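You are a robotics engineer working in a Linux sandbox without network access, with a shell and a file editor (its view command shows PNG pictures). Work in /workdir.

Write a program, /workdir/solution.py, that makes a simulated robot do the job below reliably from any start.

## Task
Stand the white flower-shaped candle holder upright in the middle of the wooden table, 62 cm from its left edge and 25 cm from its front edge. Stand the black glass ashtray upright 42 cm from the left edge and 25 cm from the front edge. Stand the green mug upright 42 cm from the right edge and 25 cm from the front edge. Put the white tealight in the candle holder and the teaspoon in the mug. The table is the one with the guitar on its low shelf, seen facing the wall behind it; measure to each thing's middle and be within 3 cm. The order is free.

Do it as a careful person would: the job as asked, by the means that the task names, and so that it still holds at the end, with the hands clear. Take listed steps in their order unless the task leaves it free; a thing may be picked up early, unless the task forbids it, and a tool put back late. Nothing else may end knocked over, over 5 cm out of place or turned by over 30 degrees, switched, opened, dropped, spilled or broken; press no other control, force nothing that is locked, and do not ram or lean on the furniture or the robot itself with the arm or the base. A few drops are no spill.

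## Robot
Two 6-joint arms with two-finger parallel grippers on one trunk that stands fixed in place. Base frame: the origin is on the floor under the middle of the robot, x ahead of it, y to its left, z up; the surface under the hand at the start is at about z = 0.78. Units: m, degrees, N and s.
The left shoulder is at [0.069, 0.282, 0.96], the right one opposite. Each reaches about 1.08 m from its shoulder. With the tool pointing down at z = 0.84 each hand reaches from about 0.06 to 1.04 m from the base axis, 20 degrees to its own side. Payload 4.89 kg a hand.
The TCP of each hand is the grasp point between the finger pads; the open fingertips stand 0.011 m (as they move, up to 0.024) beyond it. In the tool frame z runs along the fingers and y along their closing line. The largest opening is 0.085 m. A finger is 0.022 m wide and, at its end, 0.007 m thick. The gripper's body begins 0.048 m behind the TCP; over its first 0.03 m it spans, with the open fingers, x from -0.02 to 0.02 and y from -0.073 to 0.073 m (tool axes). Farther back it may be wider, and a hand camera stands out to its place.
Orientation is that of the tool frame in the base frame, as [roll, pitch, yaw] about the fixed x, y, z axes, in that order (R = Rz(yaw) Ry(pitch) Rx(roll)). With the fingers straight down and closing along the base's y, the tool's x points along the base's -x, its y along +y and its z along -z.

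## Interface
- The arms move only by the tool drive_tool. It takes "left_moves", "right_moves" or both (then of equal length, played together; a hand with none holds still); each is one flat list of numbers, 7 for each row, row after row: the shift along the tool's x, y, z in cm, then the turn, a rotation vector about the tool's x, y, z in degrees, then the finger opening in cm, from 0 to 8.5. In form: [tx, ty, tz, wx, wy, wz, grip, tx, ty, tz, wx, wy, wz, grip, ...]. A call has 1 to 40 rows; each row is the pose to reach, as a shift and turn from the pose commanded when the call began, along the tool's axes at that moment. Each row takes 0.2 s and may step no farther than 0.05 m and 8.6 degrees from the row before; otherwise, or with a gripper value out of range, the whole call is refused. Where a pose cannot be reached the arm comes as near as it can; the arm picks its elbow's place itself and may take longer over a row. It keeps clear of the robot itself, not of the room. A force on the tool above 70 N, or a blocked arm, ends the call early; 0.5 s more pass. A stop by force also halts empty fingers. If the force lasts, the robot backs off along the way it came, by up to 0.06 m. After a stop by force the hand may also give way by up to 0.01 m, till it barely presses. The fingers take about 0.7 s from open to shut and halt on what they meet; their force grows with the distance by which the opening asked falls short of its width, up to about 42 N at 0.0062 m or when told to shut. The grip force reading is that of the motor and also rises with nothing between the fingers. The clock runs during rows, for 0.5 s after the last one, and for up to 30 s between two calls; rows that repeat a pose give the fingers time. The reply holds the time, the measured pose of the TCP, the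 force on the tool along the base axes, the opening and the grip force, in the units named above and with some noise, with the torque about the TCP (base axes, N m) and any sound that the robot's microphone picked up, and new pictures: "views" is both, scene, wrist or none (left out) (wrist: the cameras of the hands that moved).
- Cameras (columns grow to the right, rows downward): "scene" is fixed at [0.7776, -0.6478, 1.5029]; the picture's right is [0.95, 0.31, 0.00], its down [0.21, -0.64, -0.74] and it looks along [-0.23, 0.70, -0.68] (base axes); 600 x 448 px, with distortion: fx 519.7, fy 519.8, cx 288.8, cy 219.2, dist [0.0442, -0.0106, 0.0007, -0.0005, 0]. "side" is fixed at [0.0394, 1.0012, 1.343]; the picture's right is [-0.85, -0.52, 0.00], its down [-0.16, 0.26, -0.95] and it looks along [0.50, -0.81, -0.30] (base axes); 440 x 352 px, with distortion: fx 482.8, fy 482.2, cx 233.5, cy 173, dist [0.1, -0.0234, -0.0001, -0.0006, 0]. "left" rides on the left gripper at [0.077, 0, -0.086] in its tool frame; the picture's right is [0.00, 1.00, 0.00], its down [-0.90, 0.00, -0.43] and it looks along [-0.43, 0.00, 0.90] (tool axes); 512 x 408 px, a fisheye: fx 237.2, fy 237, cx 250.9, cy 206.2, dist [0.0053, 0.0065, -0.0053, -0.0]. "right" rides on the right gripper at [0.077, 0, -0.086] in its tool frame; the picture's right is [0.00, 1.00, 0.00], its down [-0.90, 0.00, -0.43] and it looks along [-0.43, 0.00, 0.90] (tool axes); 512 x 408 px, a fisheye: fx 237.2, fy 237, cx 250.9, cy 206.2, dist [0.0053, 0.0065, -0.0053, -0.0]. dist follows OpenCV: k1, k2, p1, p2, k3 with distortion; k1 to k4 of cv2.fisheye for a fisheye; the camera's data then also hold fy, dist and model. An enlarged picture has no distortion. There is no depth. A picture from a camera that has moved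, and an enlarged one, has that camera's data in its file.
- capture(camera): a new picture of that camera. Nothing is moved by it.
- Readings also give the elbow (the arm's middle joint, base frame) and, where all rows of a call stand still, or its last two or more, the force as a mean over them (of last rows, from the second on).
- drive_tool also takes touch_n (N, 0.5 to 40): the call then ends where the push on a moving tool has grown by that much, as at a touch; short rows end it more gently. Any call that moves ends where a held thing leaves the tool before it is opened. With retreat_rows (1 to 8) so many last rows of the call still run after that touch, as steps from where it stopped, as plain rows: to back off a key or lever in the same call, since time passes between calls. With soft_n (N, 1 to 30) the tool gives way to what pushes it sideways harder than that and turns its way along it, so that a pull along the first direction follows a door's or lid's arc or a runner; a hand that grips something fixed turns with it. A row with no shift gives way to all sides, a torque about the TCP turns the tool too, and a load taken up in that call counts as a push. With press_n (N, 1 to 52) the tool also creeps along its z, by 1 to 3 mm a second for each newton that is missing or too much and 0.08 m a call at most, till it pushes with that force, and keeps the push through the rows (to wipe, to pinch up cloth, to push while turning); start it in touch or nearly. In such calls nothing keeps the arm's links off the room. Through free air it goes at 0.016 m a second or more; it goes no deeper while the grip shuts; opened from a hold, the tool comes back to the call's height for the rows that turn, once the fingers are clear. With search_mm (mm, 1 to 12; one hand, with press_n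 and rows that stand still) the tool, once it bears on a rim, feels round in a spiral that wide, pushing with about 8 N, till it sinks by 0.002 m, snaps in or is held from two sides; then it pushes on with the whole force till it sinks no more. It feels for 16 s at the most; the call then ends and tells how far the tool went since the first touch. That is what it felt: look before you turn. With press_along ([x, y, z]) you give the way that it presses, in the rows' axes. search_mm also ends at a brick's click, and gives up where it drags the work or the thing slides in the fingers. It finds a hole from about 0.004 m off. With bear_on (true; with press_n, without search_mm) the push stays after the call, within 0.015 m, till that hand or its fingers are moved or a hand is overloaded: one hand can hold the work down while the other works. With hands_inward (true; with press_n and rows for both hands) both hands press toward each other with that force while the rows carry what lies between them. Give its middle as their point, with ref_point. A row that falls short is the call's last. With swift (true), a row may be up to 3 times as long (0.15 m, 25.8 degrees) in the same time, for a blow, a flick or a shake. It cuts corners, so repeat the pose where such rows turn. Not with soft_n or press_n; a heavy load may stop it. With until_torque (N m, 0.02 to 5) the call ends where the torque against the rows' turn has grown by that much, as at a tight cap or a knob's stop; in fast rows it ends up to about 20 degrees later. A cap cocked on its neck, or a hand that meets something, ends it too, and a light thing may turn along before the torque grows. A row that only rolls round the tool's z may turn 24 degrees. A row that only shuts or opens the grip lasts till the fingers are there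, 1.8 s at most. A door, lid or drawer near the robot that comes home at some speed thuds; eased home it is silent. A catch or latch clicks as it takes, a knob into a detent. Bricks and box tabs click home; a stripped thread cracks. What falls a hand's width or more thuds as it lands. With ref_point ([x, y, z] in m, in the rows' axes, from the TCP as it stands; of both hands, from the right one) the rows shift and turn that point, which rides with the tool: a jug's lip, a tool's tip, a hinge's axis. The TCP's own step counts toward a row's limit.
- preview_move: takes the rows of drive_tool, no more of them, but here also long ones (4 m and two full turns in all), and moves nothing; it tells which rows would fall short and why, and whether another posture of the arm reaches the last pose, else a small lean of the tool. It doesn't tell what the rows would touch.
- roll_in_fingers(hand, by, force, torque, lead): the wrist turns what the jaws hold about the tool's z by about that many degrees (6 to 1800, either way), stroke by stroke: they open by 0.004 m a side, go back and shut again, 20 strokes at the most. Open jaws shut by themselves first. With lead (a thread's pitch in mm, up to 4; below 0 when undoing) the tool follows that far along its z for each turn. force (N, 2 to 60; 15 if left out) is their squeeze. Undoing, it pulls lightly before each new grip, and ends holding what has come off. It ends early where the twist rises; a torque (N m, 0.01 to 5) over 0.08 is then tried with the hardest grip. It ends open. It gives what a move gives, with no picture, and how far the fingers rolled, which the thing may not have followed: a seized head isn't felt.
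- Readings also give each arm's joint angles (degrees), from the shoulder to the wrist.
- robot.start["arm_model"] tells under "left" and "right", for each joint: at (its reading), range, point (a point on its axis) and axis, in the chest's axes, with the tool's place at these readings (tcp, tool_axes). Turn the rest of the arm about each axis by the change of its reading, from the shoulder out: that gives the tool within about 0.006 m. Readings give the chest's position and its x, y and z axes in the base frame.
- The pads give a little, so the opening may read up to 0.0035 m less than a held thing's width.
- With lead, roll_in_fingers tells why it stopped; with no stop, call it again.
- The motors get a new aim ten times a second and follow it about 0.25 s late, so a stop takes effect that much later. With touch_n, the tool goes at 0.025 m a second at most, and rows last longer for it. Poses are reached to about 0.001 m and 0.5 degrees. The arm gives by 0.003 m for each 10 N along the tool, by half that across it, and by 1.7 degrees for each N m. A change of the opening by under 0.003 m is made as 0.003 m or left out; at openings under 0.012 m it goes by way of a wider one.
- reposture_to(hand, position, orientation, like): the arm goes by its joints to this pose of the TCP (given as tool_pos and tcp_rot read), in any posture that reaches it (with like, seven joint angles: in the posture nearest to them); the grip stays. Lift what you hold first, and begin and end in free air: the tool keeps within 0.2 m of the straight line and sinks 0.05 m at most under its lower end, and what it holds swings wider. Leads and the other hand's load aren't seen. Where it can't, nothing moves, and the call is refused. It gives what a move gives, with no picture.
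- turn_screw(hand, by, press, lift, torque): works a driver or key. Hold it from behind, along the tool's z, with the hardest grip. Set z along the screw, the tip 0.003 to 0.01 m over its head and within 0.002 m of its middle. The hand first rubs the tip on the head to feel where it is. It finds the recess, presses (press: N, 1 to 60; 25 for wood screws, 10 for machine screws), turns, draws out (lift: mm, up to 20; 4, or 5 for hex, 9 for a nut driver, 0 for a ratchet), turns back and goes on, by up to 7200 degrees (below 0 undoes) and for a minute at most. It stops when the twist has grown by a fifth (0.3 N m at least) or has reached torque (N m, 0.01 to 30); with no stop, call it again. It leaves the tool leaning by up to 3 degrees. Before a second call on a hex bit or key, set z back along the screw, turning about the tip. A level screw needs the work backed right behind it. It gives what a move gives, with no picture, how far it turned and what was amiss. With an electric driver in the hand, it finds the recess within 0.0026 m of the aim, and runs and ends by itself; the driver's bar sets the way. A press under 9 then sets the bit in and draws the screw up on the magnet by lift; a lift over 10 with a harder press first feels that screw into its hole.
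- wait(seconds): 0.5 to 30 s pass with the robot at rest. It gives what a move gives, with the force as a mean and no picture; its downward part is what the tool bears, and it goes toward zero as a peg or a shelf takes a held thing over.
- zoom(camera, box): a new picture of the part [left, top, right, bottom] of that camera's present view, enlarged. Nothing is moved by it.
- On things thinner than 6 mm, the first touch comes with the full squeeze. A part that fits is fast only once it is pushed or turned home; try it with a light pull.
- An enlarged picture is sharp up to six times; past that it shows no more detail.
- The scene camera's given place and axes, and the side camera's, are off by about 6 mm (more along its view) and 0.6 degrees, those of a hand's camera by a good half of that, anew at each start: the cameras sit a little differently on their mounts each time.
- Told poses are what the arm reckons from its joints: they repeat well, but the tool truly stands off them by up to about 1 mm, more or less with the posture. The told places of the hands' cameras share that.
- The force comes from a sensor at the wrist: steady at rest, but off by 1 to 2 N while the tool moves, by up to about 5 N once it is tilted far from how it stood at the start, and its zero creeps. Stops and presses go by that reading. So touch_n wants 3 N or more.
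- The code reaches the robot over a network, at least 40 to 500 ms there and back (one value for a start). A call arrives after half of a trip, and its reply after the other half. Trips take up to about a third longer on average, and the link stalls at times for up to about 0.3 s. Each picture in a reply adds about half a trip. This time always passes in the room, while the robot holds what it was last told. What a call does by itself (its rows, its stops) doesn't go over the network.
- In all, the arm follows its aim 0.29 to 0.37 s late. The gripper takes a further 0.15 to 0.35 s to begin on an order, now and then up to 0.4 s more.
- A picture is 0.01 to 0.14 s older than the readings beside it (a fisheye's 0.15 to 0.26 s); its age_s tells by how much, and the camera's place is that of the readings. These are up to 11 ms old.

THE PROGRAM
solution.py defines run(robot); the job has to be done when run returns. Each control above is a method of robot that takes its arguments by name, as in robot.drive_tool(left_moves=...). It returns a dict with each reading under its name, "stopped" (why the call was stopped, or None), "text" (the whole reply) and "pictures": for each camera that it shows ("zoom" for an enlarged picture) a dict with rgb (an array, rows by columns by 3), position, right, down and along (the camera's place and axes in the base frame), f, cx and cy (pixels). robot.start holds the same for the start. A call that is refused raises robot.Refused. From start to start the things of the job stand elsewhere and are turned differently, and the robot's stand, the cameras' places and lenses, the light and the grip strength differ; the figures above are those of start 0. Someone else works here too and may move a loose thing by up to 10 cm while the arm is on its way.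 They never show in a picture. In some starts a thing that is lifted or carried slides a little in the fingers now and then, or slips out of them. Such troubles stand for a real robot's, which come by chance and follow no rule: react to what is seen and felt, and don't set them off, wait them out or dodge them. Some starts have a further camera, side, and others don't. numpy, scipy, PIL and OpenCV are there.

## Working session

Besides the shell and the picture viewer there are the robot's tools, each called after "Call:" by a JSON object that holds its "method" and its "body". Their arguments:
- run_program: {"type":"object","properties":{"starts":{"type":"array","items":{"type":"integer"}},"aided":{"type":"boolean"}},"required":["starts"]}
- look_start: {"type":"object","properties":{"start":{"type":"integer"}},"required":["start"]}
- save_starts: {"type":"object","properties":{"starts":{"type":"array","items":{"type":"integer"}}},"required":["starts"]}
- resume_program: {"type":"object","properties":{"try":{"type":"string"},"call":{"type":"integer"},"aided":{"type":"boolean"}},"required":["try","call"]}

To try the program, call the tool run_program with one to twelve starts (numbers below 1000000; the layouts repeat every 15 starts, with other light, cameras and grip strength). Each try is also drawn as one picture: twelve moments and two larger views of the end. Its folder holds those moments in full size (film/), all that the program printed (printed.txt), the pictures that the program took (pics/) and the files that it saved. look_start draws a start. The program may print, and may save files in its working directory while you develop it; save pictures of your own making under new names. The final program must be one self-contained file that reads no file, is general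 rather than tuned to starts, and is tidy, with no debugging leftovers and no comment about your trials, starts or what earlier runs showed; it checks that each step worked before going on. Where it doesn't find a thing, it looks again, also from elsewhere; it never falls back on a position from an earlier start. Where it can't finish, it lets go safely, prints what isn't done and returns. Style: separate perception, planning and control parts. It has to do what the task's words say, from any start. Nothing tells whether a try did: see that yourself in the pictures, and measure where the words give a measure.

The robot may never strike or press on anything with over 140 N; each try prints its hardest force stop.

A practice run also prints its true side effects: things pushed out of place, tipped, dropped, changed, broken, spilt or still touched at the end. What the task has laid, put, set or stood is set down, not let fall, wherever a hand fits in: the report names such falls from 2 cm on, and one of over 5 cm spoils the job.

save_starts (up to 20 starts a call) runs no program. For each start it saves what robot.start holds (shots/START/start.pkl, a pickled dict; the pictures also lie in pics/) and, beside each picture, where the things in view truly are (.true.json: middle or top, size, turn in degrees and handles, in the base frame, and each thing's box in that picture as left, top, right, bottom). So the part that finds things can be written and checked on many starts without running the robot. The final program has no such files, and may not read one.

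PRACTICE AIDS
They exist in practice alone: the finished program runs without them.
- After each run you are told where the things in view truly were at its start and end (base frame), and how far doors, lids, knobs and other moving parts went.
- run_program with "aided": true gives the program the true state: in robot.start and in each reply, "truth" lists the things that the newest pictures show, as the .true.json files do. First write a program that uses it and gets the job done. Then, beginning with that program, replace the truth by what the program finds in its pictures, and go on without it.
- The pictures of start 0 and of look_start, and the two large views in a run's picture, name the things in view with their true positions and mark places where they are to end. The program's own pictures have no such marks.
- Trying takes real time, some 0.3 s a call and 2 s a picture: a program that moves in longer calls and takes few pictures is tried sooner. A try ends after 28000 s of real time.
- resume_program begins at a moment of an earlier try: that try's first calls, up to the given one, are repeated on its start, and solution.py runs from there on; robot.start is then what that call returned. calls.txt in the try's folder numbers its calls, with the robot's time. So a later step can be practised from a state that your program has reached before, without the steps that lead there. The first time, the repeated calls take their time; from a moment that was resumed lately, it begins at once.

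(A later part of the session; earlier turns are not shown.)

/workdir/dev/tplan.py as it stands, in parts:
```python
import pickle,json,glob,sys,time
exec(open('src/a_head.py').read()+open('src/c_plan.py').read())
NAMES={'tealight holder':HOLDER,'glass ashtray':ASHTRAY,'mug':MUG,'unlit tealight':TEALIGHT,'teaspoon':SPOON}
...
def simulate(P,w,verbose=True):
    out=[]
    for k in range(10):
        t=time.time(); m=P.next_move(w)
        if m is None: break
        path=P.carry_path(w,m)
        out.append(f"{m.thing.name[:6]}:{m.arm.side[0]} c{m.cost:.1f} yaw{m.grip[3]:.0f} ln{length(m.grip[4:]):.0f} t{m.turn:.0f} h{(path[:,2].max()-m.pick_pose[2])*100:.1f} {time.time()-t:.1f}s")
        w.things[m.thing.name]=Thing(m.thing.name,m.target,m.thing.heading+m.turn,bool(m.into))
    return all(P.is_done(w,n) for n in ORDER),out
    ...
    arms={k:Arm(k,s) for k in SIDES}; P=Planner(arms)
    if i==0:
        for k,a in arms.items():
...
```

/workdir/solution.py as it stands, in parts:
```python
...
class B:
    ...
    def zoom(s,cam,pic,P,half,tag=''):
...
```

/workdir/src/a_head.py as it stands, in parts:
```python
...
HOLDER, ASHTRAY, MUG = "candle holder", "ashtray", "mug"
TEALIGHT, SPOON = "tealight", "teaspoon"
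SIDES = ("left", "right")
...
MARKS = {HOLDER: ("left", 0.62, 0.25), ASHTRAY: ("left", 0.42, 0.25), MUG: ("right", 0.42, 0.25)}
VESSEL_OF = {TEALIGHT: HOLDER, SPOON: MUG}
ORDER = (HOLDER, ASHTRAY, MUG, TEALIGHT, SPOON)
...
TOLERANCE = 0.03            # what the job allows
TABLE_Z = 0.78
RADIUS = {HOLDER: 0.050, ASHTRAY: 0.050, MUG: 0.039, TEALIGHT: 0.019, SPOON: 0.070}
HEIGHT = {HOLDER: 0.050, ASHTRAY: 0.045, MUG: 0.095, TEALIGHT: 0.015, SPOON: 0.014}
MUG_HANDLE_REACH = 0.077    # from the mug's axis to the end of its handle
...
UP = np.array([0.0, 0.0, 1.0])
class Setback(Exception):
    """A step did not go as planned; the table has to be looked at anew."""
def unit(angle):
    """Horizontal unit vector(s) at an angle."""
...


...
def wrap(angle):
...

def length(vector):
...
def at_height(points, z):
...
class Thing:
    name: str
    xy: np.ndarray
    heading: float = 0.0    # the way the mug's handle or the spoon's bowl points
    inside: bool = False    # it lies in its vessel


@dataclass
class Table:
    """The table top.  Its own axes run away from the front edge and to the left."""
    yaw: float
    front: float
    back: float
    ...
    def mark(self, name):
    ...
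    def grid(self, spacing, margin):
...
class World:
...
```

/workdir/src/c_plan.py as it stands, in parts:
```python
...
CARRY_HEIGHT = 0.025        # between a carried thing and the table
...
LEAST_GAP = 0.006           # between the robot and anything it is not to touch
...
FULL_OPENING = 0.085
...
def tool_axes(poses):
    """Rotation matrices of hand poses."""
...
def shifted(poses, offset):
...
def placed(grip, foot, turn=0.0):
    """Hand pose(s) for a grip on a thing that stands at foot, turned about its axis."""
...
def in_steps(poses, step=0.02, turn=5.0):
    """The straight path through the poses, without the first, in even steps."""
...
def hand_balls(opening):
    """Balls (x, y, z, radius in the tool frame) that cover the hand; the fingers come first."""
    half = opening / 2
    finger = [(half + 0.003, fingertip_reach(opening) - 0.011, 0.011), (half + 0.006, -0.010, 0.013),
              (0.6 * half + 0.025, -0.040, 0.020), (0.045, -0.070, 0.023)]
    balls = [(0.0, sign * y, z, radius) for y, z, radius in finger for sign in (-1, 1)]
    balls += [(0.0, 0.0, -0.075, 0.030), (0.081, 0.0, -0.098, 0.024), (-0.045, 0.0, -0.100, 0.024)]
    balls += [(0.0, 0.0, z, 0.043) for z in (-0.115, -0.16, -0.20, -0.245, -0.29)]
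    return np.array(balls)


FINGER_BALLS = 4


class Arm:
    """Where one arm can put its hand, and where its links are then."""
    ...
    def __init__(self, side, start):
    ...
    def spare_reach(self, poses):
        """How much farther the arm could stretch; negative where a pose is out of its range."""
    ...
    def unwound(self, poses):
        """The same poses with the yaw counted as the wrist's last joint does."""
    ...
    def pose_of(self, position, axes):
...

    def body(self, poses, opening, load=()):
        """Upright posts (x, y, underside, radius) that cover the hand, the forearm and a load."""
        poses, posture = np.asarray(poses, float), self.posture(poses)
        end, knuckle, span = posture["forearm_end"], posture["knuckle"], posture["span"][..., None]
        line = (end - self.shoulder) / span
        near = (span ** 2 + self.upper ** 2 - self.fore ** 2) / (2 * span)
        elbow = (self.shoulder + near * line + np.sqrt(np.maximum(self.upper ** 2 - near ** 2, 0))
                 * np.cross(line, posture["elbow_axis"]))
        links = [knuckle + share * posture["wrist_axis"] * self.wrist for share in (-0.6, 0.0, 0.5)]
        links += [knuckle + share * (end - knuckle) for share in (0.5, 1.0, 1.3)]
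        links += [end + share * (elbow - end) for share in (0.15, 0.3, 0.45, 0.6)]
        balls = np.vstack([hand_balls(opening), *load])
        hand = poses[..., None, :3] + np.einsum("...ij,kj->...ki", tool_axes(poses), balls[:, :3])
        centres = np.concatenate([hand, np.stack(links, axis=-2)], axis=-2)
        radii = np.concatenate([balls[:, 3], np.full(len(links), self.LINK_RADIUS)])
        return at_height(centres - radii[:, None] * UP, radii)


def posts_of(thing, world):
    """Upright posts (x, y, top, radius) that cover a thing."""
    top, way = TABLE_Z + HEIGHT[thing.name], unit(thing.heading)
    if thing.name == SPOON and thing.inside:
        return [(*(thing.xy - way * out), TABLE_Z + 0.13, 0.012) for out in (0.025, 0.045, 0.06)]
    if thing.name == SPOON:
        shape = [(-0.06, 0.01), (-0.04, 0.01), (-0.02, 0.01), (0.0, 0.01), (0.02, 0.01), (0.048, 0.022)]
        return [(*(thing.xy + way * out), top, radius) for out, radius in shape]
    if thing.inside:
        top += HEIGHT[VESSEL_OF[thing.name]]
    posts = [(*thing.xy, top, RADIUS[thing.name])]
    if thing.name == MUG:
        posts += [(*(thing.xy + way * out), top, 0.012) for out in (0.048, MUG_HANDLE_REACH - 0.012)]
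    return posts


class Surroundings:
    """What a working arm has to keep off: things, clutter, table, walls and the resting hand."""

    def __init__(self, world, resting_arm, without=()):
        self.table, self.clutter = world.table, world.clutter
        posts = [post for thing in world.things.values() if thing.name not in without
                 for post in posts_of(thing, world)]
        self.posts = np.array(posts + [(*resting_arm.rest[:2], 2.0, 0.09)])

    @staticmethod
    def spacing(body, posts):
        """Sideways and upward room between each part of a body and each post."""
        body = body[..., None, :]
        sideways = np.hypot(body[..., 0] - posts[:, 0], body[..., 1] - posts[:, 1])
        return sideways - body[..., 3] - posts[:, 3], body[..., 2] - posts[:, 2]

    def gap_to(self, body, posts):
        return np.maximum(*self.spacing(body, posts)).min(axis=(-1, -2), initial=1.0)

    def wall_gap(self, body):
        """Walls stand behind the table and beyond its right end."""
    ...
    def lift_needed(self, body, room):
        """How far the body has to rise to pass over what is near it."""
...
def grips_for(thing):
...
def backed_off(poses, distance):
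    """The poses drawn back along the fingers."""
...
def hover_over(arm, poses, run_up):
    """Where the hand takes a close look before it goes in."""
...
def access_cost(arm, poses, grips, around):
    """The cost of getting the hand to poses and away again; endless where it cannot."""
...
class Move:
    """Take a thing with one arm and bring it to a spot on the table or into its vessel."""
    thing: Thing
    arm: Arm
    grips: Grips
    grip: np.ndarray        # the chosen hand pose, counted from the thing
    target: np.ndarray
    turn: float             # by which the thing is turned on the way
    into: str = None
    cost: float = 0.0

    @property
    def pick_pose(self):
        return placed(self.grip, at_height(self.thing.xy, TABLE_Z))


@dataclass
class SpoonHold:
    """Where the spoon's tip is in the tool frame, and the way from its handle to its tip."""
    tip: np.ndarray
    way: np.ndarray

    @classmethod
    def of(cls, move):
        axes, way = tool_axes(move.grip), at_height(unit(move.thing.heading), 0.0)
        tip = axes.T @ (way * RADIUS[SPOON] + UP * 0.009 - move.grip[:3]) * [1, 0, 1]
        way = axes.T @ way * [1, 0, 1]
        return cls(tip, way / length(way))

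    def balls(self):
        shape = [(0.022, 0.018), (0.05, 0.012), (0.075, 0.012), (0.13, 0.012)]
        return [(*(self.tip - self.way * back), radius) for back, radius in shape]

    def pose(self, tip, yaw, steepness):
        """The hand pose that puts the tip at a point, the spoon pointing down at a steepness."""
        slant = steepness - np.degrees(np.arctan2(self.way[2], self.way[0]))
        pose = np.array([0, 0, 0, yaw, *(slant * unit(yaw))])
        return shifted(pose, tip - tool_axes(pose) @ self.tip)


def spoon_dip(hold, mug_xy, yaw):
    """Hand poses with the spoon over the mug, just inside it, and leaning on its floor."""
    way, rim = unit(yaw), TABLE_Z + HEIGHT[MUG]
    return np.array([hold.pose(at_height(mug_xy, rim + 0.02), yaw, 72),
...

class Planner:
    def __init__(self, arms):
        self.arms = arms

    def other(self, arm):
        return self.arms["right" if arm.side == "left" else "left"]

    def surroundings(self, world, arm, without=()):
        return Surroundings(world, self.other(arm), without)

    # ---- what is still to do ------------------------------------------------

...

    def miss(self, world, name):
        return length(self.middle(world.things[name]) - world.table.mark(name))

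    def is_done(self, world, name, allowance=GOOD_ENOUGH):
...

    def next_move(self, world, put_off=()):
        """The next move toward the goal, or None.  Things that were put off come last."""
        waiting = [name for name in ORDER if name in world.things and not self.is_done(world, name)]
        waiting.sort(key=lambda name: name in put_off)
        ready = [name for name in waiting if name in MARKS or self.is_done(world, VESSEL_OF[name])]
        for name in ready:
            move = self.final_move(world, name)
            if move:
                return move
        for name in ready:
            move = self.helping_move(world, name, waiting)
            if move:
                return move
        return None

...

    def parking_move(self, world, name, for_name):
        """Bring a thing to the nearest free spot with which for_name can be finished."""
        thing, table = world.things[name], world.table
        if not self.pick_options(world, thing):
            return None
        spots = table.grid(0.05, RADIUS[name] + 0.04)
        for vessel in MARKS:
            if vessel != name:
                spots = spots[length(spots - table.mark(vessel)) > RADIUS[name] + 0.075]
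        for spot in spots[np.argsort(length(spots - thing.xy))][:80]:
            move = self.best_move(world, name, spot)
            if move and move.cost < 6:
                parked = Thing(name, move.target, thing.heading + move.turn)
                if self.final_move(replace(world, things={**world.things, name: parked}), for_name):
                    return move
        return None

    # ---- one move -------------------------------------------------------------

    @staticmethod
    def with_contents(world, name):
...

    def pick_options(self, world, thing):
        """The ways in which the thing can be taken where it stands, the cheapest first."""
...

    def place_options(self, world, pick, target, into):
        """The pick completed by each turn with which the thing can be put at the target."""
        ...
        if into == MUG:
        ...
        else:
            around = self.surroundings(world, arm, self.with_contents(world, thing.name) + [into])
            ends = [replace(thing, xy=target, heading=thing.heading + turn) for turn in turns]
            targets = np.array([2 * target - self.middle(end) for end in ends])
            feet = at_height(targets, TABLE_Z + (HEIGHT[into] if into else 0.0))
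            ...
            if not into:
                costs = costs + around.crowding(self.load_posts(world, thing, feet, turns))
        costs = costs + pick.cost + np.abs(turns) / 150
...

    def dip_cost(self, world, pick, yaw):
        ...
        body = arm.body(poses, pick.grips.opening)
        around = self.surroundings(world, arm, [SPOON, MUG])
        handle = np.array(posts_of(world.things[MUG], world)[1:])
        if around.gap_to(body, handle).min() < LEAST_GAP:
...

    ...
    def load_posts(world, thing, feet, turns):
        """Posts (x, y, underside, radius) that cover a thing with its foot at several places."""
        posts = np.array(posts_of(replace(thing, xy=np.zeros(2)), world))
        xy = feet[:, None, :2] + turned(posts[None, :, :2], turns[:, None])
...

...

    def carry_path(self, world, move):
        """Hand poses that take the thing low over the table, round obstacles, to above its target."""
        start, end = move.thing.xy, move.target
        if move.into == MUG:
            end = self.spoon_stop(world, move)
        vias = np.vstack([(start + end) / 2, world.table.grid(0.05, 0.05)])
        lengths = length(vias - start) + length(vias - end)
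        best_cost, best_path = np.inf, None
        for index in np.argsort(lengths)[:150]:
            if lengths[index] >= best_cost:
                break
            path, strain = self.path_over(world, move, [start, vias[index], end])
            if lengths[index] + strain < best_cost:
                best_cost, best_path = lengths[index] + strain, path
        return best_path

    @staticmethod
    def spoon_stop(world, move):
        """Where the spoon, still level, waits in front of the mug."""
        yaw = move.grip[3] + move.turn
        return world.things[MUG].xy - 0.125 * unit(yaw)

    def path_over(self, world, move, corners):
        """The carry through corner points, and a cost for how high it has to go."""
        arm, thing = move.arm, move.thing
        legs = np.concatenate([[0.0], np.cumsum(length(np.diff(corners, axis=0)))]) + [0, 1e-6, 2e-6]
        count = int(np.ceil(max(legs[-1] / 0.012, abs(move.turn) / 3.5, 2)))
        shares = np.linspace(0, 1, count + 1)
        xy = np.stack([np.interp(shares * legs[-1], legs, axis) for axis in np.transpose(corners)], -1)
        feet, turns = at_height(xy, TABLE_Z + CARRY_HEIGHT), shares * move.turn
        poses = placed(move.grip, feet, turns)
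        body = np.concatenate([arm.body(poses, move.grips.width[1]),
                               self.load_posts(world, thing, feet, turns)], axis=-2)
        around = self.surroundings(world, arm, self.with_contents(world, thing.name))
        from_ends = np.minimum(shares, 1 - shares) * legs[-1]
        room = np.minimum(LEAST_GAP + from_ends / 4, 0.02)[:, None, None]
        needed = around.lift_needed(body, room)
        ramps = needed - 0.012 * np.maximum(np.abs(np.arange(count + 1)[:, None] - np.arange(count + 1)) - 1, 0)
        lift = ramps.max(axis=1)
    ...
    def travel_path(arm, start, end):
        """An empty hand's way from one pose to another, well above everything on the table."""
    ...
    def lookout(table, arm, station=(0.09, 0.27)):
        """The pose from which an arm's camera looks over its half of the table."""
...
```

```bash
cd /workdir; python3 - <<'E'
s=open('src/c_plan.py').read()
a=s.index("    def next_move(self"); b=s.index("    def parking_move(")
s=s[:a]+'''    def ready(self, world):
        """The things that are not done and wait for no other."""
        return [name for name in ORDER if name in world.things and not self.is_done(world, name)
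                and (name in MARKS or self.is_done(world, VESSEL_OF[name]))]

    def next_move(self, world):
        """The next move toward the goal, or None."""
        return self.best_order(world, {})[1] or self.helping_move(world)

    def best_order(self, world, known):
        """The cost of the cheapest order that gets the most things done, and its first move."""
        waiting = frozenset(name for name in ORDER if not self.is_done(world, name))
        if waiting not in known:
            best = (100.0 * len(waiting), None)
            for name in self.ready(world):
                move = self.final_move(world, name)
                if move:
                    cost = move.cost + self.best_order(move.outcome(world), known)[0]
                    best = (cost, move) if cost < best[0] - 0.1 else best
            known[waiting] = best
        return known[waiting]

    def final_move(self, world, name):
        if name in VESSEL_OF:
            return self.best_move(world, name, world.things[VESSEL_OF[name]].xy, VESSEL_OF[name])
        return self.best_move(world, name, world.table.mark(name))

    def helping_move(self, world):
        """Set a thing aside that is in the way, or bring one to where it can be handled."""
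        for name in self.ready(world):
            in_the_way = [other for other in reversed(ORDER)
                          if other in world.things and other not in (name, VESSEL_OF.get(name))
                          and not world.things[other].inside and self.final_move(world.without(other), name)]
            for other in [name] + in_the_way:
                move = self.parking_move(world, other, name)
                if move:
                    return move
        return None

'''+s[b:]
a=s.index("    def parking_move("); b=s.index("    # ---- one move")
s=s[:a]+'''    def parking_move(self, world, name, for_name):
        """Bring a thing to the nearest free spot with which for_name can be finished."""
        thing, table = world.things[name], world.table
        spots = table.grid(0.06, RADIUS[name] + 0.04)
        for vessel in [vessel for vessel in MARKS if vessel != name]:
            spots = spots[length(spots - table.mark(vessel)) > RADIUS[name] + 0.075]
        for spot in spots[np.argsort(length(spots - thing.xy))][:60]:
            parked = replace(world, things={**world.things, name: replace(thing, xy=spot)})
            move = self.final_move(parked, for_name) and self.best_move(world, name, spot)
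            if move and self.final_move(move.outcome(world), for_name):
                return move
        return None

'''+s[b:]
a=s.index("    @staticmethod\n    def with_contents"); b=s.index("    def place_options(")
s=s[:a]+'''    def pick_options(self, world, thing, arm):
        """The ways in which an arm can take the thing where it stands."""
        grips, foot = grips_for(thing), at_height(thing.xy, TABLE_Z)
        poses = arm.unwound(placed(grips.poses, foot))
        around = self.surroundings(world, arm, thing.name)
        costs = access_cost(arm, poses, grips, around) + grips.costs
        return [Move(thing, arm, grips, shifted(pose, -foot), thing.xy, 0.0, cost=cost)
                for pose, cost in zip(poses, costs) if np.isfinite(cost)]

    def best_move(self, world, name, target, into=None):
        picks = [pick for arm in self.arms.values()
                 for pick in self.pick_options(world, world.things[name], arm)]
        return self.completed(world, picks, target, into)

    def revised(self, world, move, hand_pose):
        """The same move for the world as now seen, with a grip that suits the hand's present pose."""
        picks = self.pick_options(world, world.things[move.thing.name], move.arm)
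        for pick in picks:
            pick.cost += np.abs(pick.grip[3:] - hand_pose[3:]).sum() / 20
        return self.completed(world, picks, move.aim(world), move.into)

    def rerouted(self, world, move):
        """The rest of a move whose thing is held at its waiting spot, for the world as now seen."""
        held = replace(move.thing, xy=move.waiting_spot, heading=move.thing.heading + move.turn)
        pick = replace(move, thing=held, grip=placed(move.grip, np.zeros(3), move.turn), cost=0.0)
        return self.completed(world, [pick], move.aim(world), move.into)

    def completed(self, world, picks, target, into):
        """The cheapest whole move that begins with one of the picks, or None."""
        moves = []
        for pick in sorted(picks, key=lambda move: move.cost):
            if len(moves) >= self.MOVES_TRIED and pick.cost >= moves[self.MOVES_TRIED - 1].cost:
                break
            moves += sorted(self.place_options(world, pick, target, into), key=lambda move: move.cost)[:4]
            moves.sort(key=lambda move: move.cost)
        best = None
        for move in moves[:self.MOVES_TRIED]:
            if best and move.cost > best.cost - 0.2:
                break
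            path, strain = self.carry_path(world, move)
            if path is not None and (not best or move.cost + strain < best.cost):
                best = replace(move, path=path, cost=move.cost + strain)
        return best

'''+s[b:]
s=s.replace("class Planner:\n","class Planner:\n    MOVES_TRIED = 12\n\n")
s=s.replace('''    def surroundings(self, world, arm, without=()):
        return Surroundings(world, self.other(arm), without)
''','''    def surroundings(self, world, arm, *handled):
        return Surroundings(world.without(*handled), self.other(arm))
''')
s=s.replace("def __init__(self, world, resting_arm, without=()):","def __init__(self, world, resting_arm):")
s=s.replace('''[post for thing in world.things.values() if thing.name not in without
                 for post in posts_of(thing, world)]''','''[post for thing in world.things.values() for post in posts_of(thing)]''')
s=s.replace("def posts_of(thing, world):","def posts_of(thing):").replace("posts_of(world.things[MUG], world)","posts_of(world.things[MUG])")
s=s.replace("self.with_contents(world, thing.name) + [into])","thing.name, into)").replace("arm, [SPOON, MUG])","arm, SPOON, MUG)")
s=s.replace("load_posts(world, thing,","load_posts(thing,").replace("posts_of(replace(thing, xy=np.zeros(2)), world)","posts_of(replace(thing, xy=np.zeros(2)))")
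s=s.replace('''    cost: float = 0.0

    @property
    def pick_pose(self):
        return placed(self.grip, at_height(self.thing.xy, TABLE_Z))
''','''    cost: float = 0.0
    path: np.ndarray = None     # of the hand, from over the pick to over the waiting spot

    @property
    def pick_pose(self):
        return placed(self.grip, at_height(self.thing.xy, TABLE_Z))

    @property
    def place_pose(self):
        return placed(self.grip, at_height(self.target, TABLE_Z + HEIGHT.get(self.into, 0.0)), self.turn)

    @property
    def yaw(self):
        """Of the hand at the end of the move."""
        return self.grip[3] + self.turn

    @property
    def waiting_spot(self):
        """Where the carry ends: over the target, or beside a vessel so that the camera sees it."""
        if self.into == HOLDER:
            return self.target + 0.05 * unit(self.yaw)
        if self.into == MUG:
            side = unit(self.yaw + 90)
            return self.target + 0.095 * side * (1 if (self.thing.xy - self.target) @ side > 0 else -1)
        return self.target

    def aim(self, world):
        """The point that the thing's middle is to come to."""
        return world.things[self.into].xy if self.into else self.outcome(world).things[self.thing.name].middle

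    def outcome(self, world):
        thing = Thing(self.thing.name, self.target, self.thing.heading + self.turn, bool(self.into))
        return replace(world, things={**world.things, thing.name: thing})
''')
a=s.index("    @staticmethod\n    def middle"); b=s.index("    def miss(")
s=s[:a]+"    @staticmethod\n"+s[b:]
s=s.replace("def miss(self, world, name):\n        return length(self.middle(world.things[name]) -","def miss(world, name):\n        return length(world.things[name].middle -")
s=s.replace("2 * target - self.middle(end)","2 * target - end.middle")
a=s.index("    def carry_path("); b=s.index("    @staticmethod\n    def travel_path")
s=s[:a]+'''    def carry_path(self, world, move):
        """Hand poses that take the thing low over the table and round obstacles, and their cost."""
        start, end = move.thing.xy, move.waiting_spot
        vias = np.vstack([(start + end) / 2, world.table.grid(0.055, 0.05)])
        detours = 3 * (length(vias - start) + length(vias - end) - length(end - start))
        around = self.surroundings(world, move.arm, move.thing.name)
        best_path, best_cost = None, np.inf
        for index in np.argsort(detours)[:80]:
            if detours[index] >= best_cost - 0.02:
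                break
            path, strain = self.path_through([start, vias[index], end], move, around)
            if detours[index] + strain < best_cost:
                best_path, best_cost = path, detours[index] + strain
        return best_path, best_cost

    def path_through(self, corners, move, around):
        """The carry through corner points, and a cost for how high obstacles force it."""
        legs = np.concatenate([[0.0], np.cumsum(length(np.diff(corners, axis=0)) + 1e-6)])
        count = int(np.ceil(max(legs[-1] / 0.012, abs(move.turn) / 3.5, 2)))
        done = np.linspace(0, legs[-1], count + 1)
        xy = np.stack([np.interp(done, legs, axis) for axis in np.transpose(corners)], axis=-1)
        height = np.full(count + 1, CARRY_HEIGHT)
        if move.into:
            height = np.maximum(height, HEIGHT[move.into] + 0.02 - np.maximum(legs[-1] - done - 0.05, 0))
        feet, turns = at_height(xy, TABLE_Z + height), move.turn * done / legs[-1]
        poses = placed(move.grip, feet, turns)
        body = np.concatenate([move.arm.body(poses, move.grips.width[1]),
                               self.load_posts(move.thing, feet, turns)], axis=-2)
        room = np.minimum(LEAST_GAP / 2 + np.minimum(done, legs[-1] - done) / 4, 0.02)
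        needed = around.lift_needed(body, room[:, None, None])
        steps_away = np.abs(np.arange(count + 1)[:, None] - np.arange(count + 1))
        lift = (needed - 0.012 * np.maximum(steps_away - 1, 0)).max(axis=1)
        poses[:, 2] += lift
        if lift.max() > 0.12 or move.arm.spare_reach(poses).min() < 0 or around.wall_gap(body).min() < 0:
            return None, np.inf
        return poses, 30 * lift.max() + 150 * lift.mean() * legs[-1]

'''+s[b:]
s=s.replace('''    def pose(self, tip, yaw, steepness):''','''    def level(self, pose):
        """The tip's place and the spoon's steepness with the hand at a pose."""
        axes = tool_axes(pose)
        return pose[:3] + axes @ self.tip, np.degrees(np.arcsin(-(axes @ self.way)[2]))

    def pose(self, tip, yaw, steepness):''')
a=s.index("    def balls(self):"); b=s.index("    def level(")
s=s[:a]+s[b:]
s=s.replace('''class Planner:
''','''def spoon_swing(hold, start, mug_xy, yaw):
    """Hand poses that turn the spoon bowl down while its tip goes straight to above the mug."""
    (tip, steepness), (end_tip, end_steepness) = hold.level(start), hold.level(spoon_dip(hold, mug_xy, yaw)[0])
    return np.array([hold.pose(tip + share * (end_tip - tip), yaw, steepness + share * (end_steepness - steepness))
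                     for share in np.linspace(0, 1, 19)[1:]])


class Planner:
''')
s=s.replace('''        balls = np.vstack([hand_balls(opening), *load])
''','''        balls = hand_balls(opening)
''').replace("def body(self, poses, opening, load=()):","def body(self, poses, opening):").replace("the hand, the forearm and a load","the hand and the forearm").replace("FINGER_BALLS = 4\n\n\n","").replace("; the fingers come first","")
open('src/c_plan.py','w').write(s)
s=open('src/a_head.py').read()
s=s.replace('''    inside: bool = False    # it lies in its vessel
''','''    inside: bool = False    # it lies in its vessel

    @property
    def middle(self):
        """For the mug: halfway between its axis and the middle of its outline with the handle."""
        beyond = (MUG_HANDLE_REACH - RADIUS[MUG]) / 4 if self.name == MUG else 0.0
        return self.xy + beyond * unit(self.heading)
''')
s=s.rstrip()+'''

    def without(self, *names):
        """The world as it would be with these things gone; the holder takes its tealight along."""
        if HOLDER in names and TEALIGHT in self.things and self.things[TEALIGHT].inside:
            names += (TEALIGHT,)
        return replace(self, things={name: thing for name, thing in self.things.items() if name not in names})


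'''
open('src/a_head.py','w').write(s)
s=open('dev/tplan.py').read()
s=s.replace("        path=P.carry_path(w,m)\n","        path=m.path\n").replace("w.things[m.thing.name]=Thing(m.thing.name,m.target,m.thing.heading+m.turn,bool(m.into))","w=m.outcome(w)").replace("if i==0:","if 0:")
open('dev/tplan.py','w').write(s)
E
python3 dev/tplan.py
```

```text
0 True ashtra:l c0.0 yaw-0 ln0 t0 h2.5 4.5s | mug:r c0.0 yaw-0 ln0 t0 h2.5 2.1s | teaspo:r c1.7 yaw173 ln0 t-165 h11.5 1.5s | candle:l c0.3 yaw-135 ln57 t0 h2.5 0.3s | tealig:r c0.3 yaw90 ln0 t0 h7.0 0.2s
1 True ashtra:l c0.0 yaw-15 ln0 t0 h2.5 8.2s | mug:r c0.0 yaw0 ln0 t0 h2.5 3.9s | teaspo:l c4.1 yaw-175 ln10 t165 h11.5 2.9s | candle:r c0.2 yaw143 ln57 t0 h2.5 0.2s | tealig:l c0.2 yaw-105 ln0 t0 h7.0 0.0s
2 True candle:l c0.0 yaw60 ln57 t0 h2.5 5.5s | ashtra:l c0.0 yaw-0 ln0 t0 h2.5 4.9s | mug:r c0.0 yaw15 ln0 t0 h2.5 3.1s | tealig:l c0.2 yaw75 ln0 t0 h7.0 2.2s | teaspo:r c0.1 yaw-20 ln0 t15 h11.5 0.2s
3 True mug:r c0.0 yaw15 ln0 t0 h2.5 5.5s | teaspo:r c0.2 yaw-39 ln0 t30 h11.5 3.6s | candle:l c0.5 yaw-112 ln57 t-30 h2.5 0.6s | tealig:r c0.2 yaw60 ln0 t0 h7.0 0.3s | ashtra:l c0.0 yaw0 ln0 t0 h2.5 0.1s
4 True mug:r c0.0 yaw-0 ln0 t0 h2.5 4.2s | teaspo:r c0.6 yaw88 ln0 t-75 h11.5 3.0s | candle:l c1.1 yaw-120 ln57 t-30 h3.3 0.8s | ashtra:l c0.0 yaw0 ln0 t0 h2.5 0.2s | tealig:r c1.2 yaw60 ln0 t0 h7.0 0.0s
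5 True mug:r c0.1 yaw-60 ln0 t0 h2.5 9.5s | teaspo:r c0.1 yaw-6 ln0 t0 h11.5 6.1s | candle:l c0.0 yaw75 ln57 t0 h2.5 1.9s | tealig:l c1.0 yaw60 ln0 t0 h7.0 1.7s | ashtra:l c0.0 yaw-0 ln0 t0 h2.5 0.1s
6 True candle:r c0.2 yaw-75 ln57 t0 h2.5 7.2s | ashtra:l c0.0 yaw-0 ln0 t0 h2.5 4.8s | mug:r c0.0 yaw-0 ln0 t0 h2.5 2.1s | tealig:r c0.3 yaw75 ln0 t0 h7.0 1.5s | teaspo:r c0.8 yaw94 ln0 t-90 h11.5 0.3s
7 True mug:r c0.0 yaw-0 ln0 t0 h2.5 9.2s | teaspo:r c1.4 yaw169 ln0 t-165 h11.5 6.6s | candle:l c0.6 yaw-112 ln57 t-45 h2.5 2.2s | tealig:r c0.2 yaw30 ln0 t0 h7.0 1.2s | ashtra:l c0.0 yaw0 ln0 t0 h2.5 0.1s
8 True mug:r c0.0 yaw15 ln0 t0 h2.5 7.9s | teaspo:r c0.5 yaw89 ln0 t-75 h11.5 4.2s | candle:l c0.2 yaw112 ln57 t-15 h2.5 1.5s | ashtra:l c0.0 yaw0 ln0 t0 h2.5 1.4s | tealig:l c1.0 yaw75 ln0 t0 h7.0 0.7s
9 True mug:r c0.2 yaw15 ln0 t0 h2.5 4.7s | teaspo:r c0.8 yaw8 ln0 t0 h11.5 3.7s | candle:l c0.9 yaw52 ln57 t15 h2.5 1.7s | ashtra:l c0.0 yaw0 ln0 t0 h2.5 1.4s | tealig:r c2.1 yaw15 ln0 t0 h7.9 0.7s
10 True mug:r c0.4 yaw15 ln0 t0 h3.2 5.9s | teaspo:r c4.5 yaw-7 ln10 t0 h11.5 2.9s | candle:l c0.0 yaw75 ln57 t0 h2.5 1.3s | ashtra:l c0.0 yaw0 ln0 t0 h2.5 1.0s | tealig:r c0.4 yaw75 ln0 t0 h7.0 0.4s
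11 True candle:l c0.0 yaw60 ln57 t0 h2.5 3.9s | ashtra:l c0.0 yaw0 ln0 t0 h2.5 2.6s | tealig:r c0.1 yaw-90 ln0 t0 h7.0 1.2s | mug:r c0.0 yaw15 ln0 t0 h2.5 0.2s | teaspo:r c1.6 yaw175 ln0 t-165 h11.5 0.2s
12 True mug:r c0.0 yaw0 ln0 t0 h2.5 4.2s | teaspo:r c0.6 yaw89 ln0 t-75 h11.5 2.8s | candle:l c0.1 yaw90 ln57 t0 h2.5 1.0s | ashtra:l c0.0 yaw-0 ln0 t0 h2.5 0.9s | tealig:r c0.3 yaw90 ln0 t0 h7.0 0.4s
13 True candle:l c0.0 yaw68 ln57 t0 h2.5 4.1s | ashtra:l c0.0 yaw-0 ln0 t0 h2.5 2.9s | mug:r c0.0 yaw30 ln0 t0 h2.5 1.4s | tealig:r c0.1 yaw105 ln0 t0 h7.0 1.1s | teaspo:r c0.4 yaw69 ln0 t-60 h11.5 0.1s
14 True mug:r c0.0 yaw-0 ln0 t0 h2.5 2.1s | teaspo:r c0.8 yaw9 ln0 t0 h11.5 1.8s | candle:l c0.0 yaw75 ln57 t0 h2.5 1.3s | tealig:l c1.0 yaw60 ln0 t0 h7.0 1.1s | ashtra:l c0.0 yaw0 ln0 t0 h2.5 0.0s
```

```bash
cd /workdir; cat > src/d_ctl.py <<'E'
# ============================================================================
# Control
# ============================================================================

class Hand:
    """One arm with its gripper and camera."""

    MOST_ROWS = 40

    def __init__(self, robot, side):
        self.robot, self.side, self.arm = robot, side, Arm(side, robot.start)
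        self.reading = robot.start
        self.asked_opening = FULL_OPENING
        self.held_width = None      # set while it holds something

    @property
    def pose(self):
        axes = Rotation.from_euler("xyz", self.reading[self.side + "_tcp_rot"], degrees=True).as_matrix()
        return self.arm.pose_of(np.array(self.reading[self.side + "_tool_pos"]), axes)

    @property
    def opening(self):
        return self.reading[self.side + "_finger_gap"]

    def picture(self):
        picture = self.robot.capture(camera=self.side)["pictures"][self.side]
        return View(picture, self.pose, self.opening)

    def enlarged(self, box):
        picture = self.robot.zoom(camera=self.side, box=box)["pictures"]["zoom"]
        return View(picture, self.pose, self.opening)

    def send(self, poses, **options):
        here = self.pose
        axes = tool_axes(here)
        shifts = (poses[:, :3] - here[:3]) @ axes * 100
        turns = Rotation.from_matrix(axes.T @ tool_axes(poses)).as_rotvec(degrees=True)
        rows = np.column_stack([shifts, turns, np.full(len(poses), self.asked_opening * 100)])
        try:
            self.reading = self.robot.drive_tool(**{self.side + "_moves": rows.ravel().tolist()}, **options)
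        except self.robot.Refused as refusal:
            raise Setback(f"the {self.side} arm refused a move: {refusal}") from refusal

    def follow(self, path, touch=None):
        """Go through the poses.  With touch (N) stop at a contact, and tell whether there was one."""
        options = {} if touch is None else {"touch_n": touch}
        path = in_steps([self.pose, *path], 0.045, 8.0)
        while len(path):
            part, path = path[:self.MOST_ROWS], path[self.MOST_ROWS:]
            self.send(part, **options)
            self.check_hold()
            if self.reading["stopped"]:
                if touch is None:
                    raise Setback(f"the {self.side} arm was stopped: {self.reading['stopped']}")
                return True
            error = self.pose - part[-1]
            if length(error[:3]) > 0.01 or length(error[3:]) > 5:
                raise Setback(f"the {self.side} arm fell short of its pose")
            if len(path):
                path = in_steps([self.pose, *path], 0.045, 8.0)
        return False

    def go(self, pose, step=0.02):
        self.follow(in_steps([self.pose, pose], step))

    def feel(self, pose, step=0.005, force=5.0):
        """Go toward a pose until something resists; True if the resistance is real and ends the way."""
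        stopped_at = None
        while self.follow(in_steps([self.pose, pose], step), force):
            if stopped_at is not None and length(self.pose[:3] - stopped_at[:3]) < 0.002:
                return True
            stopped_at, step, force = self.pose, min(step, 0.002), min(force, 3.5)
        return False

    def set_opening(self, opening):
        self.asked_opening = opening
        self.send(self.pose[None])

    def grasp(self, name, widths):
        self.set_opening(0.0)
        if not widths[0] <= self.opening <= widths[1]:
            raise Setback(f"the fingers shut to {self.opening * 1000:.0f} mm, which is no hold on the {name}")
        self.held_width = self.opening

    def release(self, opening):
        self.held_width = None
        self.set_opening(opening)

    def check_hold(self):
        if self.held_width is None:
            return
        if "left the tool" in (self.reading["stopped"] or "") or self.opening < 0.4 * self.held_width:
            self.held_width = None
            raise Setback(f"the thing slipped out of the {self.side} hand")


class Job:
    MOST_ROUNDS = 24

    def __init__(self, robot):
        self.hands = {side: Hand(robot, side) for side in SIDES}
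        self.planner = Planner({side: hand.arm for side, hand in self.hands.items()})
        self.eyes = Eyes(robot.start, self.hands)
        self.world = None

    def run(self):
        for _ in range(self.MOST_ROUNDS):
            self.survey()
            move = self.planner.next_move(self.world)
            if move is None:
                break
            try:
                self.perform(move)
            except Setback as setback:
                print(f"{move.thing.name}: {setback}")
                self.recover(self.hands[move.arm.side])
        for hand in self.hands.values():
            self.travel(hand, hand.arm.rest)
        self.report()

    def report(self):
        undone = [name for name in ORDER if not self.planner.is_done(self.world, name, TOLERANCE)]
        print("Not done: " + ", ".join(undone) if undone else "The table is laid.")

    def travel(self, hand, pose):
        hand.follow(self.planner.travel_path(hand.arm, hand.pose, pose))

    def survey(self):
        table = self.world.table if self.world else self.eyes.first_table()
        for hand in self.hands.values():
            hand.asked_opening = FULL_OPENING
            self.travel(hand, self.planner.lookout(table, hand.arm))
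        self.world = self.eyes.survey(self.world)

    def perform(self, move):
        hand = self.hands[move.arm.side]
        idle = self.hands[self.planner.other(move.arm).side]
        self.travel(idle, idle.arm.rest)
        move = self.approach(hand, move)
        self.take(hand, move)
        move = self.carry(hand, move)
        if move.into == MUG:
            self.dip_spoon(hand, move)
        else:
            self.set_down(hand, move)

    def approach(self, hand, move):
        """Hover over the thing and look again, until it is where the grip expects it."""
        hand.asked_opening = move.grips.opening
        for _ in range(5):
            hover = hover_over(hand.arm, move.pick_pose, move.grips.run_up)
            if length(hover[:3] - hand.pose[:3]) > 0.15:
                self.travel(hand, hover)
            else:
                hand.go(hover)
            self.world = self.eyes.close_look(hand, self.world, move.thing.name)
            earlier, move = move, self.planner.revised(self.world, move, hand.pose)
            if move is None:
                raise Setback("it can no longer be taken as planned")
            change = move.pick_pose - earlier.pick_pose
            if length(change[:3]) < 0.015 and length(change[3:]) < 10:
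                return move
        raise Setback("it does not stay in one place")

    def take(self, hand, move):
        pose = move.pick_pose
        hand.go(backed_off(pose, move.grips.run_up))
        if move.thing.name in VESSEL_OF:
            self.reach_to_table(hand, move)
        elif hand.feel(pose):
            raise Setback("the fingers met something on the way in")
        self.eyes.check_between_fingers(hand, self.world, move)
        hand.grasp(move.thing.name, move.grips.width)

    def reach_to_table(self, hand, move):
        """Lower the open fingers round a flat thing until they touch the table, then ease off."""
        pose = move.pick_pose
        if hand.feel(shifted(pose, UP * 0.006)):
            raise Setback("the fingers met something on the way in")
        hand.feel(shifted(pose, -UP * 0.012), 0.002, 3.5)
        touch = hand.pose
        print('touch', touch[2]-pose[2])
        hand.go(pose)

    def carry(self, hand, move):
        for _ in range(3):
            hand.go(move.path[0], 0.008)
            self.eyes.check_load(hand, self.world, move)
            hand.follow(move.path[1:])
            self.world = self.eyes.close_look(hand, self.world, move.into, held=move.thing.name)
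            if not move.into:
                return move
            target = self.world.things[move.into].xy
            if length(target - move.target) < 0.015:
                return replace(move, target=target)
            move = self.planner.rerouted(self.world, move)
            if move is None:
                raise Setback("its vessel is out of reach now")
        raise Setback("its vessel does not stay in one place")

    def set_down(self, hand, move):
        pose = move.place_pose
        hand.go(shifted(pose, UP * (hand.pose[2] - pose[2])), 0.012)
        hand.feel(shifted(pose, -UP * 0.012), 0.002, 3.0)
        print('set at', hand.pose[2]-pose[2], hand.opening-hand.held_width)
        self.eyes.check_load(hand, self.world, move)
        hand.release(move.grips.opening)
        hand.go(backed_off(hand.pose, move.grips.run_up), 0.012)

    def dip_spoon(self, hand, move):
        hold = SpoonHold.of(move)
        hand.follow(spoon_swing(hold, hand.pose, move.target, move.yaw))
        self.eyes.check_load(hand, self.world, move)
        _, inside, bottom = spoon_dip(hold, move.target, move.yaw)
        if hand.feel(inside, force=3.5):
            raise Setback("the spoon met the mug's rim")
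        hand.feel(shifted(bottom, UP * 0.012), force=3.5)
        hand.feel(shifted(bottom, -UP * 0.008), 0.002, 3.0)
        print('dip at', hand.pose[2]-bottom[2])
        self.eyes.check_load(hand, self.world, move)
        hand.release(0.022)
        hand.go(backed_off(hand.pose, 0.05), 0.008)

    def recover(self, hand):
        if hand.held_width is not None:
            hand.feel(shifted(hand.pose, -UP * 0.2), 0.003, 3.0)
        hand.release(max(hand.opening, 0.03) if hand.opening < 0.03 else FULL_OPENING)
        hand.go(backed_off(hand.pose, 0.06), 0.012)


def run(robot):
    Job(robot).run()
E
cat > dev/stub.py <<'E'


# ---- practice stand-in for perception
import pickle
NAMES={'tealight holder':HOLDER,'glass ashtray':ASHTRAY,'mug':MUG,'unlit tealight':TEALIGHT,'teaspoon':SPOON}
LOG=[]; TRUTH={}
class Spy:
    def __init__(s,r): s._r=r; s.Refused=r.Refused; s.start=r.start; s.note(r.start)
    def note(s,rep):
        for t in rep.get('truth') or []:
            k=NAMES.get(t['name'],t['name']); o=TRUTH.get(k)
            if o and 'centre' in t and 'size' in t and k not in HELD and np.linalg.norm(np.subtract(o['centre'],t['centre']))>0.006: print('  MOVED',k,o['centre'],t['centre'],o['yaw'],t['yaw'],t['tilt'],'t',rep.get('time'))
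            TRUTH[k]=t
    def __getattr__(s,n):
        def f(**kw):
            rep=getattr(s._r,n)(**kw); s.note(rep)
            if n=='drive_tool' and rep['stopped'] and 'as much as was asked' not in rep['stopped']: print('  STOP',rep['time'],rep['stopped'])
            if n=='drive_tool':
                for l in rep['text'].split('\n'):
                    if 'sound' in l or 'short' in l or 'heard' in l: print('  TEXT',rep['time'],l)
            return rep
        return f
HELD=set()
class View:
    def __init__(s,picture,pose,opening): s.picture,s.pose,s.opening=picture,pose,opening
def logv(tag,hand,v):
    LOG.append(dict(tag=tag,side=hand.side,picture=v.picture,pose=v.pose,opening=v.opening,truth=dict(TRUTH),time=hand.reading['time']))
def proj(pic,P):
    d=np.asarray(P)-pic['position']; x,y,z=d@np.array(pic['right']),d@np.array(pic['down']),d@np.array(pic['along'])
    r=np.hypot(x,y)+1e-12; t=np.arctan2(r,z); return np.array([pic['f']*x/r*t+pic['cx'],pic['f']*y/r*t+pic['cy']])
class Eyes:
    def __init__(s,start,hands): s.hands=hands; s.n=0
    def first_table(s):
        c=TRUTH['guitar table']['top']; return Table(0,c[0]-0.25,c[0]+0.25,c[1]-0.622,c[1]+0.622)
    def world(s):
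        t=s.first_table(); w=World(t); c=TRUTH['guitar table']['top']
        for n in NAMES.values():
            T=TRUTH[n]; xy=np.array(T['centre'][:2])
            if n==MUG: xy=xy-0.019*unit(T['yaw'])
            w.things[n]=Thing(n,xy,T['yaw'],n in VESSEL_OF and T['centre'][2]>0.82 and length(xy-w.things[VESSEL_OF[n]].xy)<0.04)
            if n==SPOON and w.things[n].inside: w.things[n].xy=w.things[MUG].xy
        w.clutter=np.array([[c[0]+0.176,c[1]-0.25,0.845,0.05],[c[0]+0.16,c[1]-0.33,0.845,0.015]])
        return w
    def survey(s,world):
        s.n+=1
        for h in s.hands.values():
            v=h.picture(); logv('survey',h,v)
            for n in NAMES.values():
                c=np.array(TRUTH[n]['centre']); cy=TRUTH['guitar table']['top'][1]
                if (c[1]>cy)==(h.side=='left') and (s.n==1 or n in HELD):
                    u=proj(v.picture,c); half=237*0.11/length(c-v.picture['position'])
                    logv('survey_zoom:'+n,h,h.enlarged([int(max(u[0]-half,0)),int(max(u[1]-half,0)),int(min(u[0]+half,512)),int(min(u[1]+half,408))]))
        HELD.clear()
        print('survey',s.hands['left'].reading['time'],{n[:6]:(TRUTH[n]['centre'],TRUTH[n]['tilt']) for n in NAMES.values()})
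        return s.world()
    def close_look(s,hand,world,name,held=None):
        logv(('carry:' if held else 'hover:')+str(name),hand,hand.picture())
        if held: s.rel(hand,held,'end'); w=s.world(); w.things[held]=world.things[held]; return w
        return s.world()
    def rel(s,hand,n,tag):
        T=TRUTH[n]; R=tool_axes(hand.pose); f=lambda p:np.round(R.T@(np.array(p)-hand.pose[:3])*1000).astype(int).tolist()
        print(f"  {tag} {n} {hand.side} t={hand.reading['time']} in hand",f(T['centre']),[f(p) for p in T.get('handles',[])],'tilt',T['tilt'],'relyaw',round(wrap(T['yaw']-hand.pose[3])),'gap',hand.opening,'F',hand.reading[hand.side+'_wrist_force'])
    def check_between_fingers(s,hand,world,move):
        logv('between:'+move.thing.name,hand,hand.picture()); s.rel(hand,move.thing.name,'between'); HELD.add(move.thing.name)
    def check_load(s,hand,world,move):
        logv('load:'+move.thing.name,hand,hand.picture()); s.rel(hand,move.thing.name,'load')
def run(robot):
    try: Job(Spy(robot)).run()
    finally: pickle.dump(LOG,open('log.pkl','wb'))
E
cat src/a_head.py src/c_plan.py src/d_ctl.py dev/stub.py > solution.py; python3 -c "import solution"
```

```text
(no output)
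```

Call:
{"method": "run_program", "body": {"starts": [0], "aided": true}}

```text
start 0: the program ran to its end; ended at 263 s after 131 calls; force stops 0; side effects: none; picture: runs/007_start0/film.png
truly, at the start (base frame, m): tealight holder middle [0.551, 0.185, 0.805], turned -86.0 degrees; guitar table top [0.74, -0.05, 0.78], turned -90.0 degrees; glass ashtray middle [0.831, 0.261, 0.802], turned -152.0 degrees; mug middle [0.653, -0.26, 0.827], turned -90.0 degrees; unlit tealight middle [0.735, 0.044, 0.787], turned -110.0 degrees; teaspoon middle [0.613, -0.125, 0.787], turned -7.0 degrees
truly, at the end (base frame, m): tealight holder middle [0.74, -0.047, 0.805], turned -86.0 degrees; guitar table top [0.74, -0.05, 0.78], turned -90.0 degrees; glass ashtray middle [0.741, 0.152, 0.802], turned -151.0 degrees; mug middle [0.741, -0.258, 0.827], turned -89.0 degrees; unlit tealight middle [0.74, -0.046, 0.837], turned -110.0 degrees; teaspoon middle [0.757, -0.237, 0.848], turned -171.0 degrees
truly, parts that move: capo jaw turns from 0 (shut) to 28 (open) degrees: -0 at the start, -0 to -0 on the way, -0 at the end
 load mug right t=78.5 in hand [-1, -54, 41] [[-1, -108, 34]] tilt 1 relyaw -89 gap 0.0065 F [0.5, -0.2, -2.2]
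survey 85.6 {'candle': ([0.551, 0.185, 0.805], 0), 'ashtra': ([0.741, 0.152, 0.802], 0), 'mug': ([0.741, -0.258, 0.827], 0), 'tealig': ([0.735, 0.044, 0.787], 0), 'teaspo': ([0.613, -0.125, 0.787], 0)}
touch -0.0017333333333333645
  between teaspoon right t=111.5 in hand [38, -1, 18] [[18, 0, 18]] tilt 0 relyaw -180 gap 0.0275 F [0.1, -0.7, 0.2]
  load teaspoon right t=116.5 in hand [38, 0, 18] [[18, 0, 18]] tilt 3 relyaw -180 gap 0.0089 F [0.6, -0.7, -0.5]
  end teaspoon right t=128.9 in hand [37, -1, 18] [[18, 0, 18]] tilt 3 relyaw 180 gap 0.0089 F [-0.2, 0.2, 0.2]
  load teaspoon right t=134.3 in hand [37, 0, 18] [[18, 0, 19]] tilt 72 relyaw -179 gap 0.0084 F [-1.6, 3.7, -0.3]
dip at -0.002036323995200484
  load teaspoon right t=145.7 in hand [36, 0, 18] [[17, 0, 18]] tilt 69 relyaw -179 gap 0.0084 F [-1.8, 3.5, -0.1]
survey 153.7 {'candle': ([0.551, 0.185, 0.805], 0), 'ashtra': ([0.741, 0.152, 0.802], 0), 'mug': ([0.741, -0.258, 0.827], 0), 'tealig': ([0.735, 0.044, 0.787], 0), 'teaspo': ([0.757, -0.237, 0.848], 62)}
  between candle holder left t=175.8 in hand [2, 0, 7] [] tilt 0 relyaw 49 gap 0.0853 F [-0.2, -0.5, -1.1]
  load candle holder left t=180.5 in hand [2, -1, 8] [] tilt 0 relyaw 49 gap 0.0737 F [-0.1, -0.7, -3.6]
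  end candle holder left t=187.6 in hand [2, 0, 8] [] tilt 0 relyaw 49 gap 0.0737 F [-0.6, -0.2, -3.3]
set at 0.0008999999999999009 0.0
  load candle holder left t=195.1 in hand [1, -1, 8] [] tilt 0 relyaw 49 gap 0.0737 F [0.0, -0.4, -1.1]
survey 206.7 {'candle': ([0.74, -0.047, 0.805], 0), 'ashtra': ([0.741, 0.152, 0.802], 0), 'mug': ([0.741, -0.258, 0.827], 0), 'tealig': ([0.735, 0.044, 0.787], 0), 'teaspo': ([0.757, -0.237, 0.848], 62)}
touch -0.006800000000000028
  between tealight right t=228.7 in hand [-1, -1, 18] [] tilt 0 relyaw 160 gap 0.0605 F [-0.2, -0.3, -0.7]
  load tealight right t=234.7 in hand [0, 0, 17] [] tilt 0 relyaw 160 gap 0.0375 F [-0.1, -0.1, 0.0]
  end tealight right t=237.2 in hand [0, -1, 17] [] tilt 0 relyaw 160 gap 0.0375 F [-0.3, -0.1, 0.2]
set at -0.0006000000000000449 0.0
  load tealight right t=244.9 in hand [-1, 0, 18] [] tilt 0 relyaw 160 gap 0.0375 F [-0.2, -0.7, 0.7]
survey 251.7 {'candle': ([0.74, -0.047, 0.805], 0), 'ashtra': ([0.741, 0.152, 0.802], 0), 'mug': ([0.741, -0.258, 0.827], 0), 'tealig': ([0.74, -0.046, 0.837], 0), 'teaspo': ([0.757, -0.237, 0.848], 62)}
The table is laid.
```

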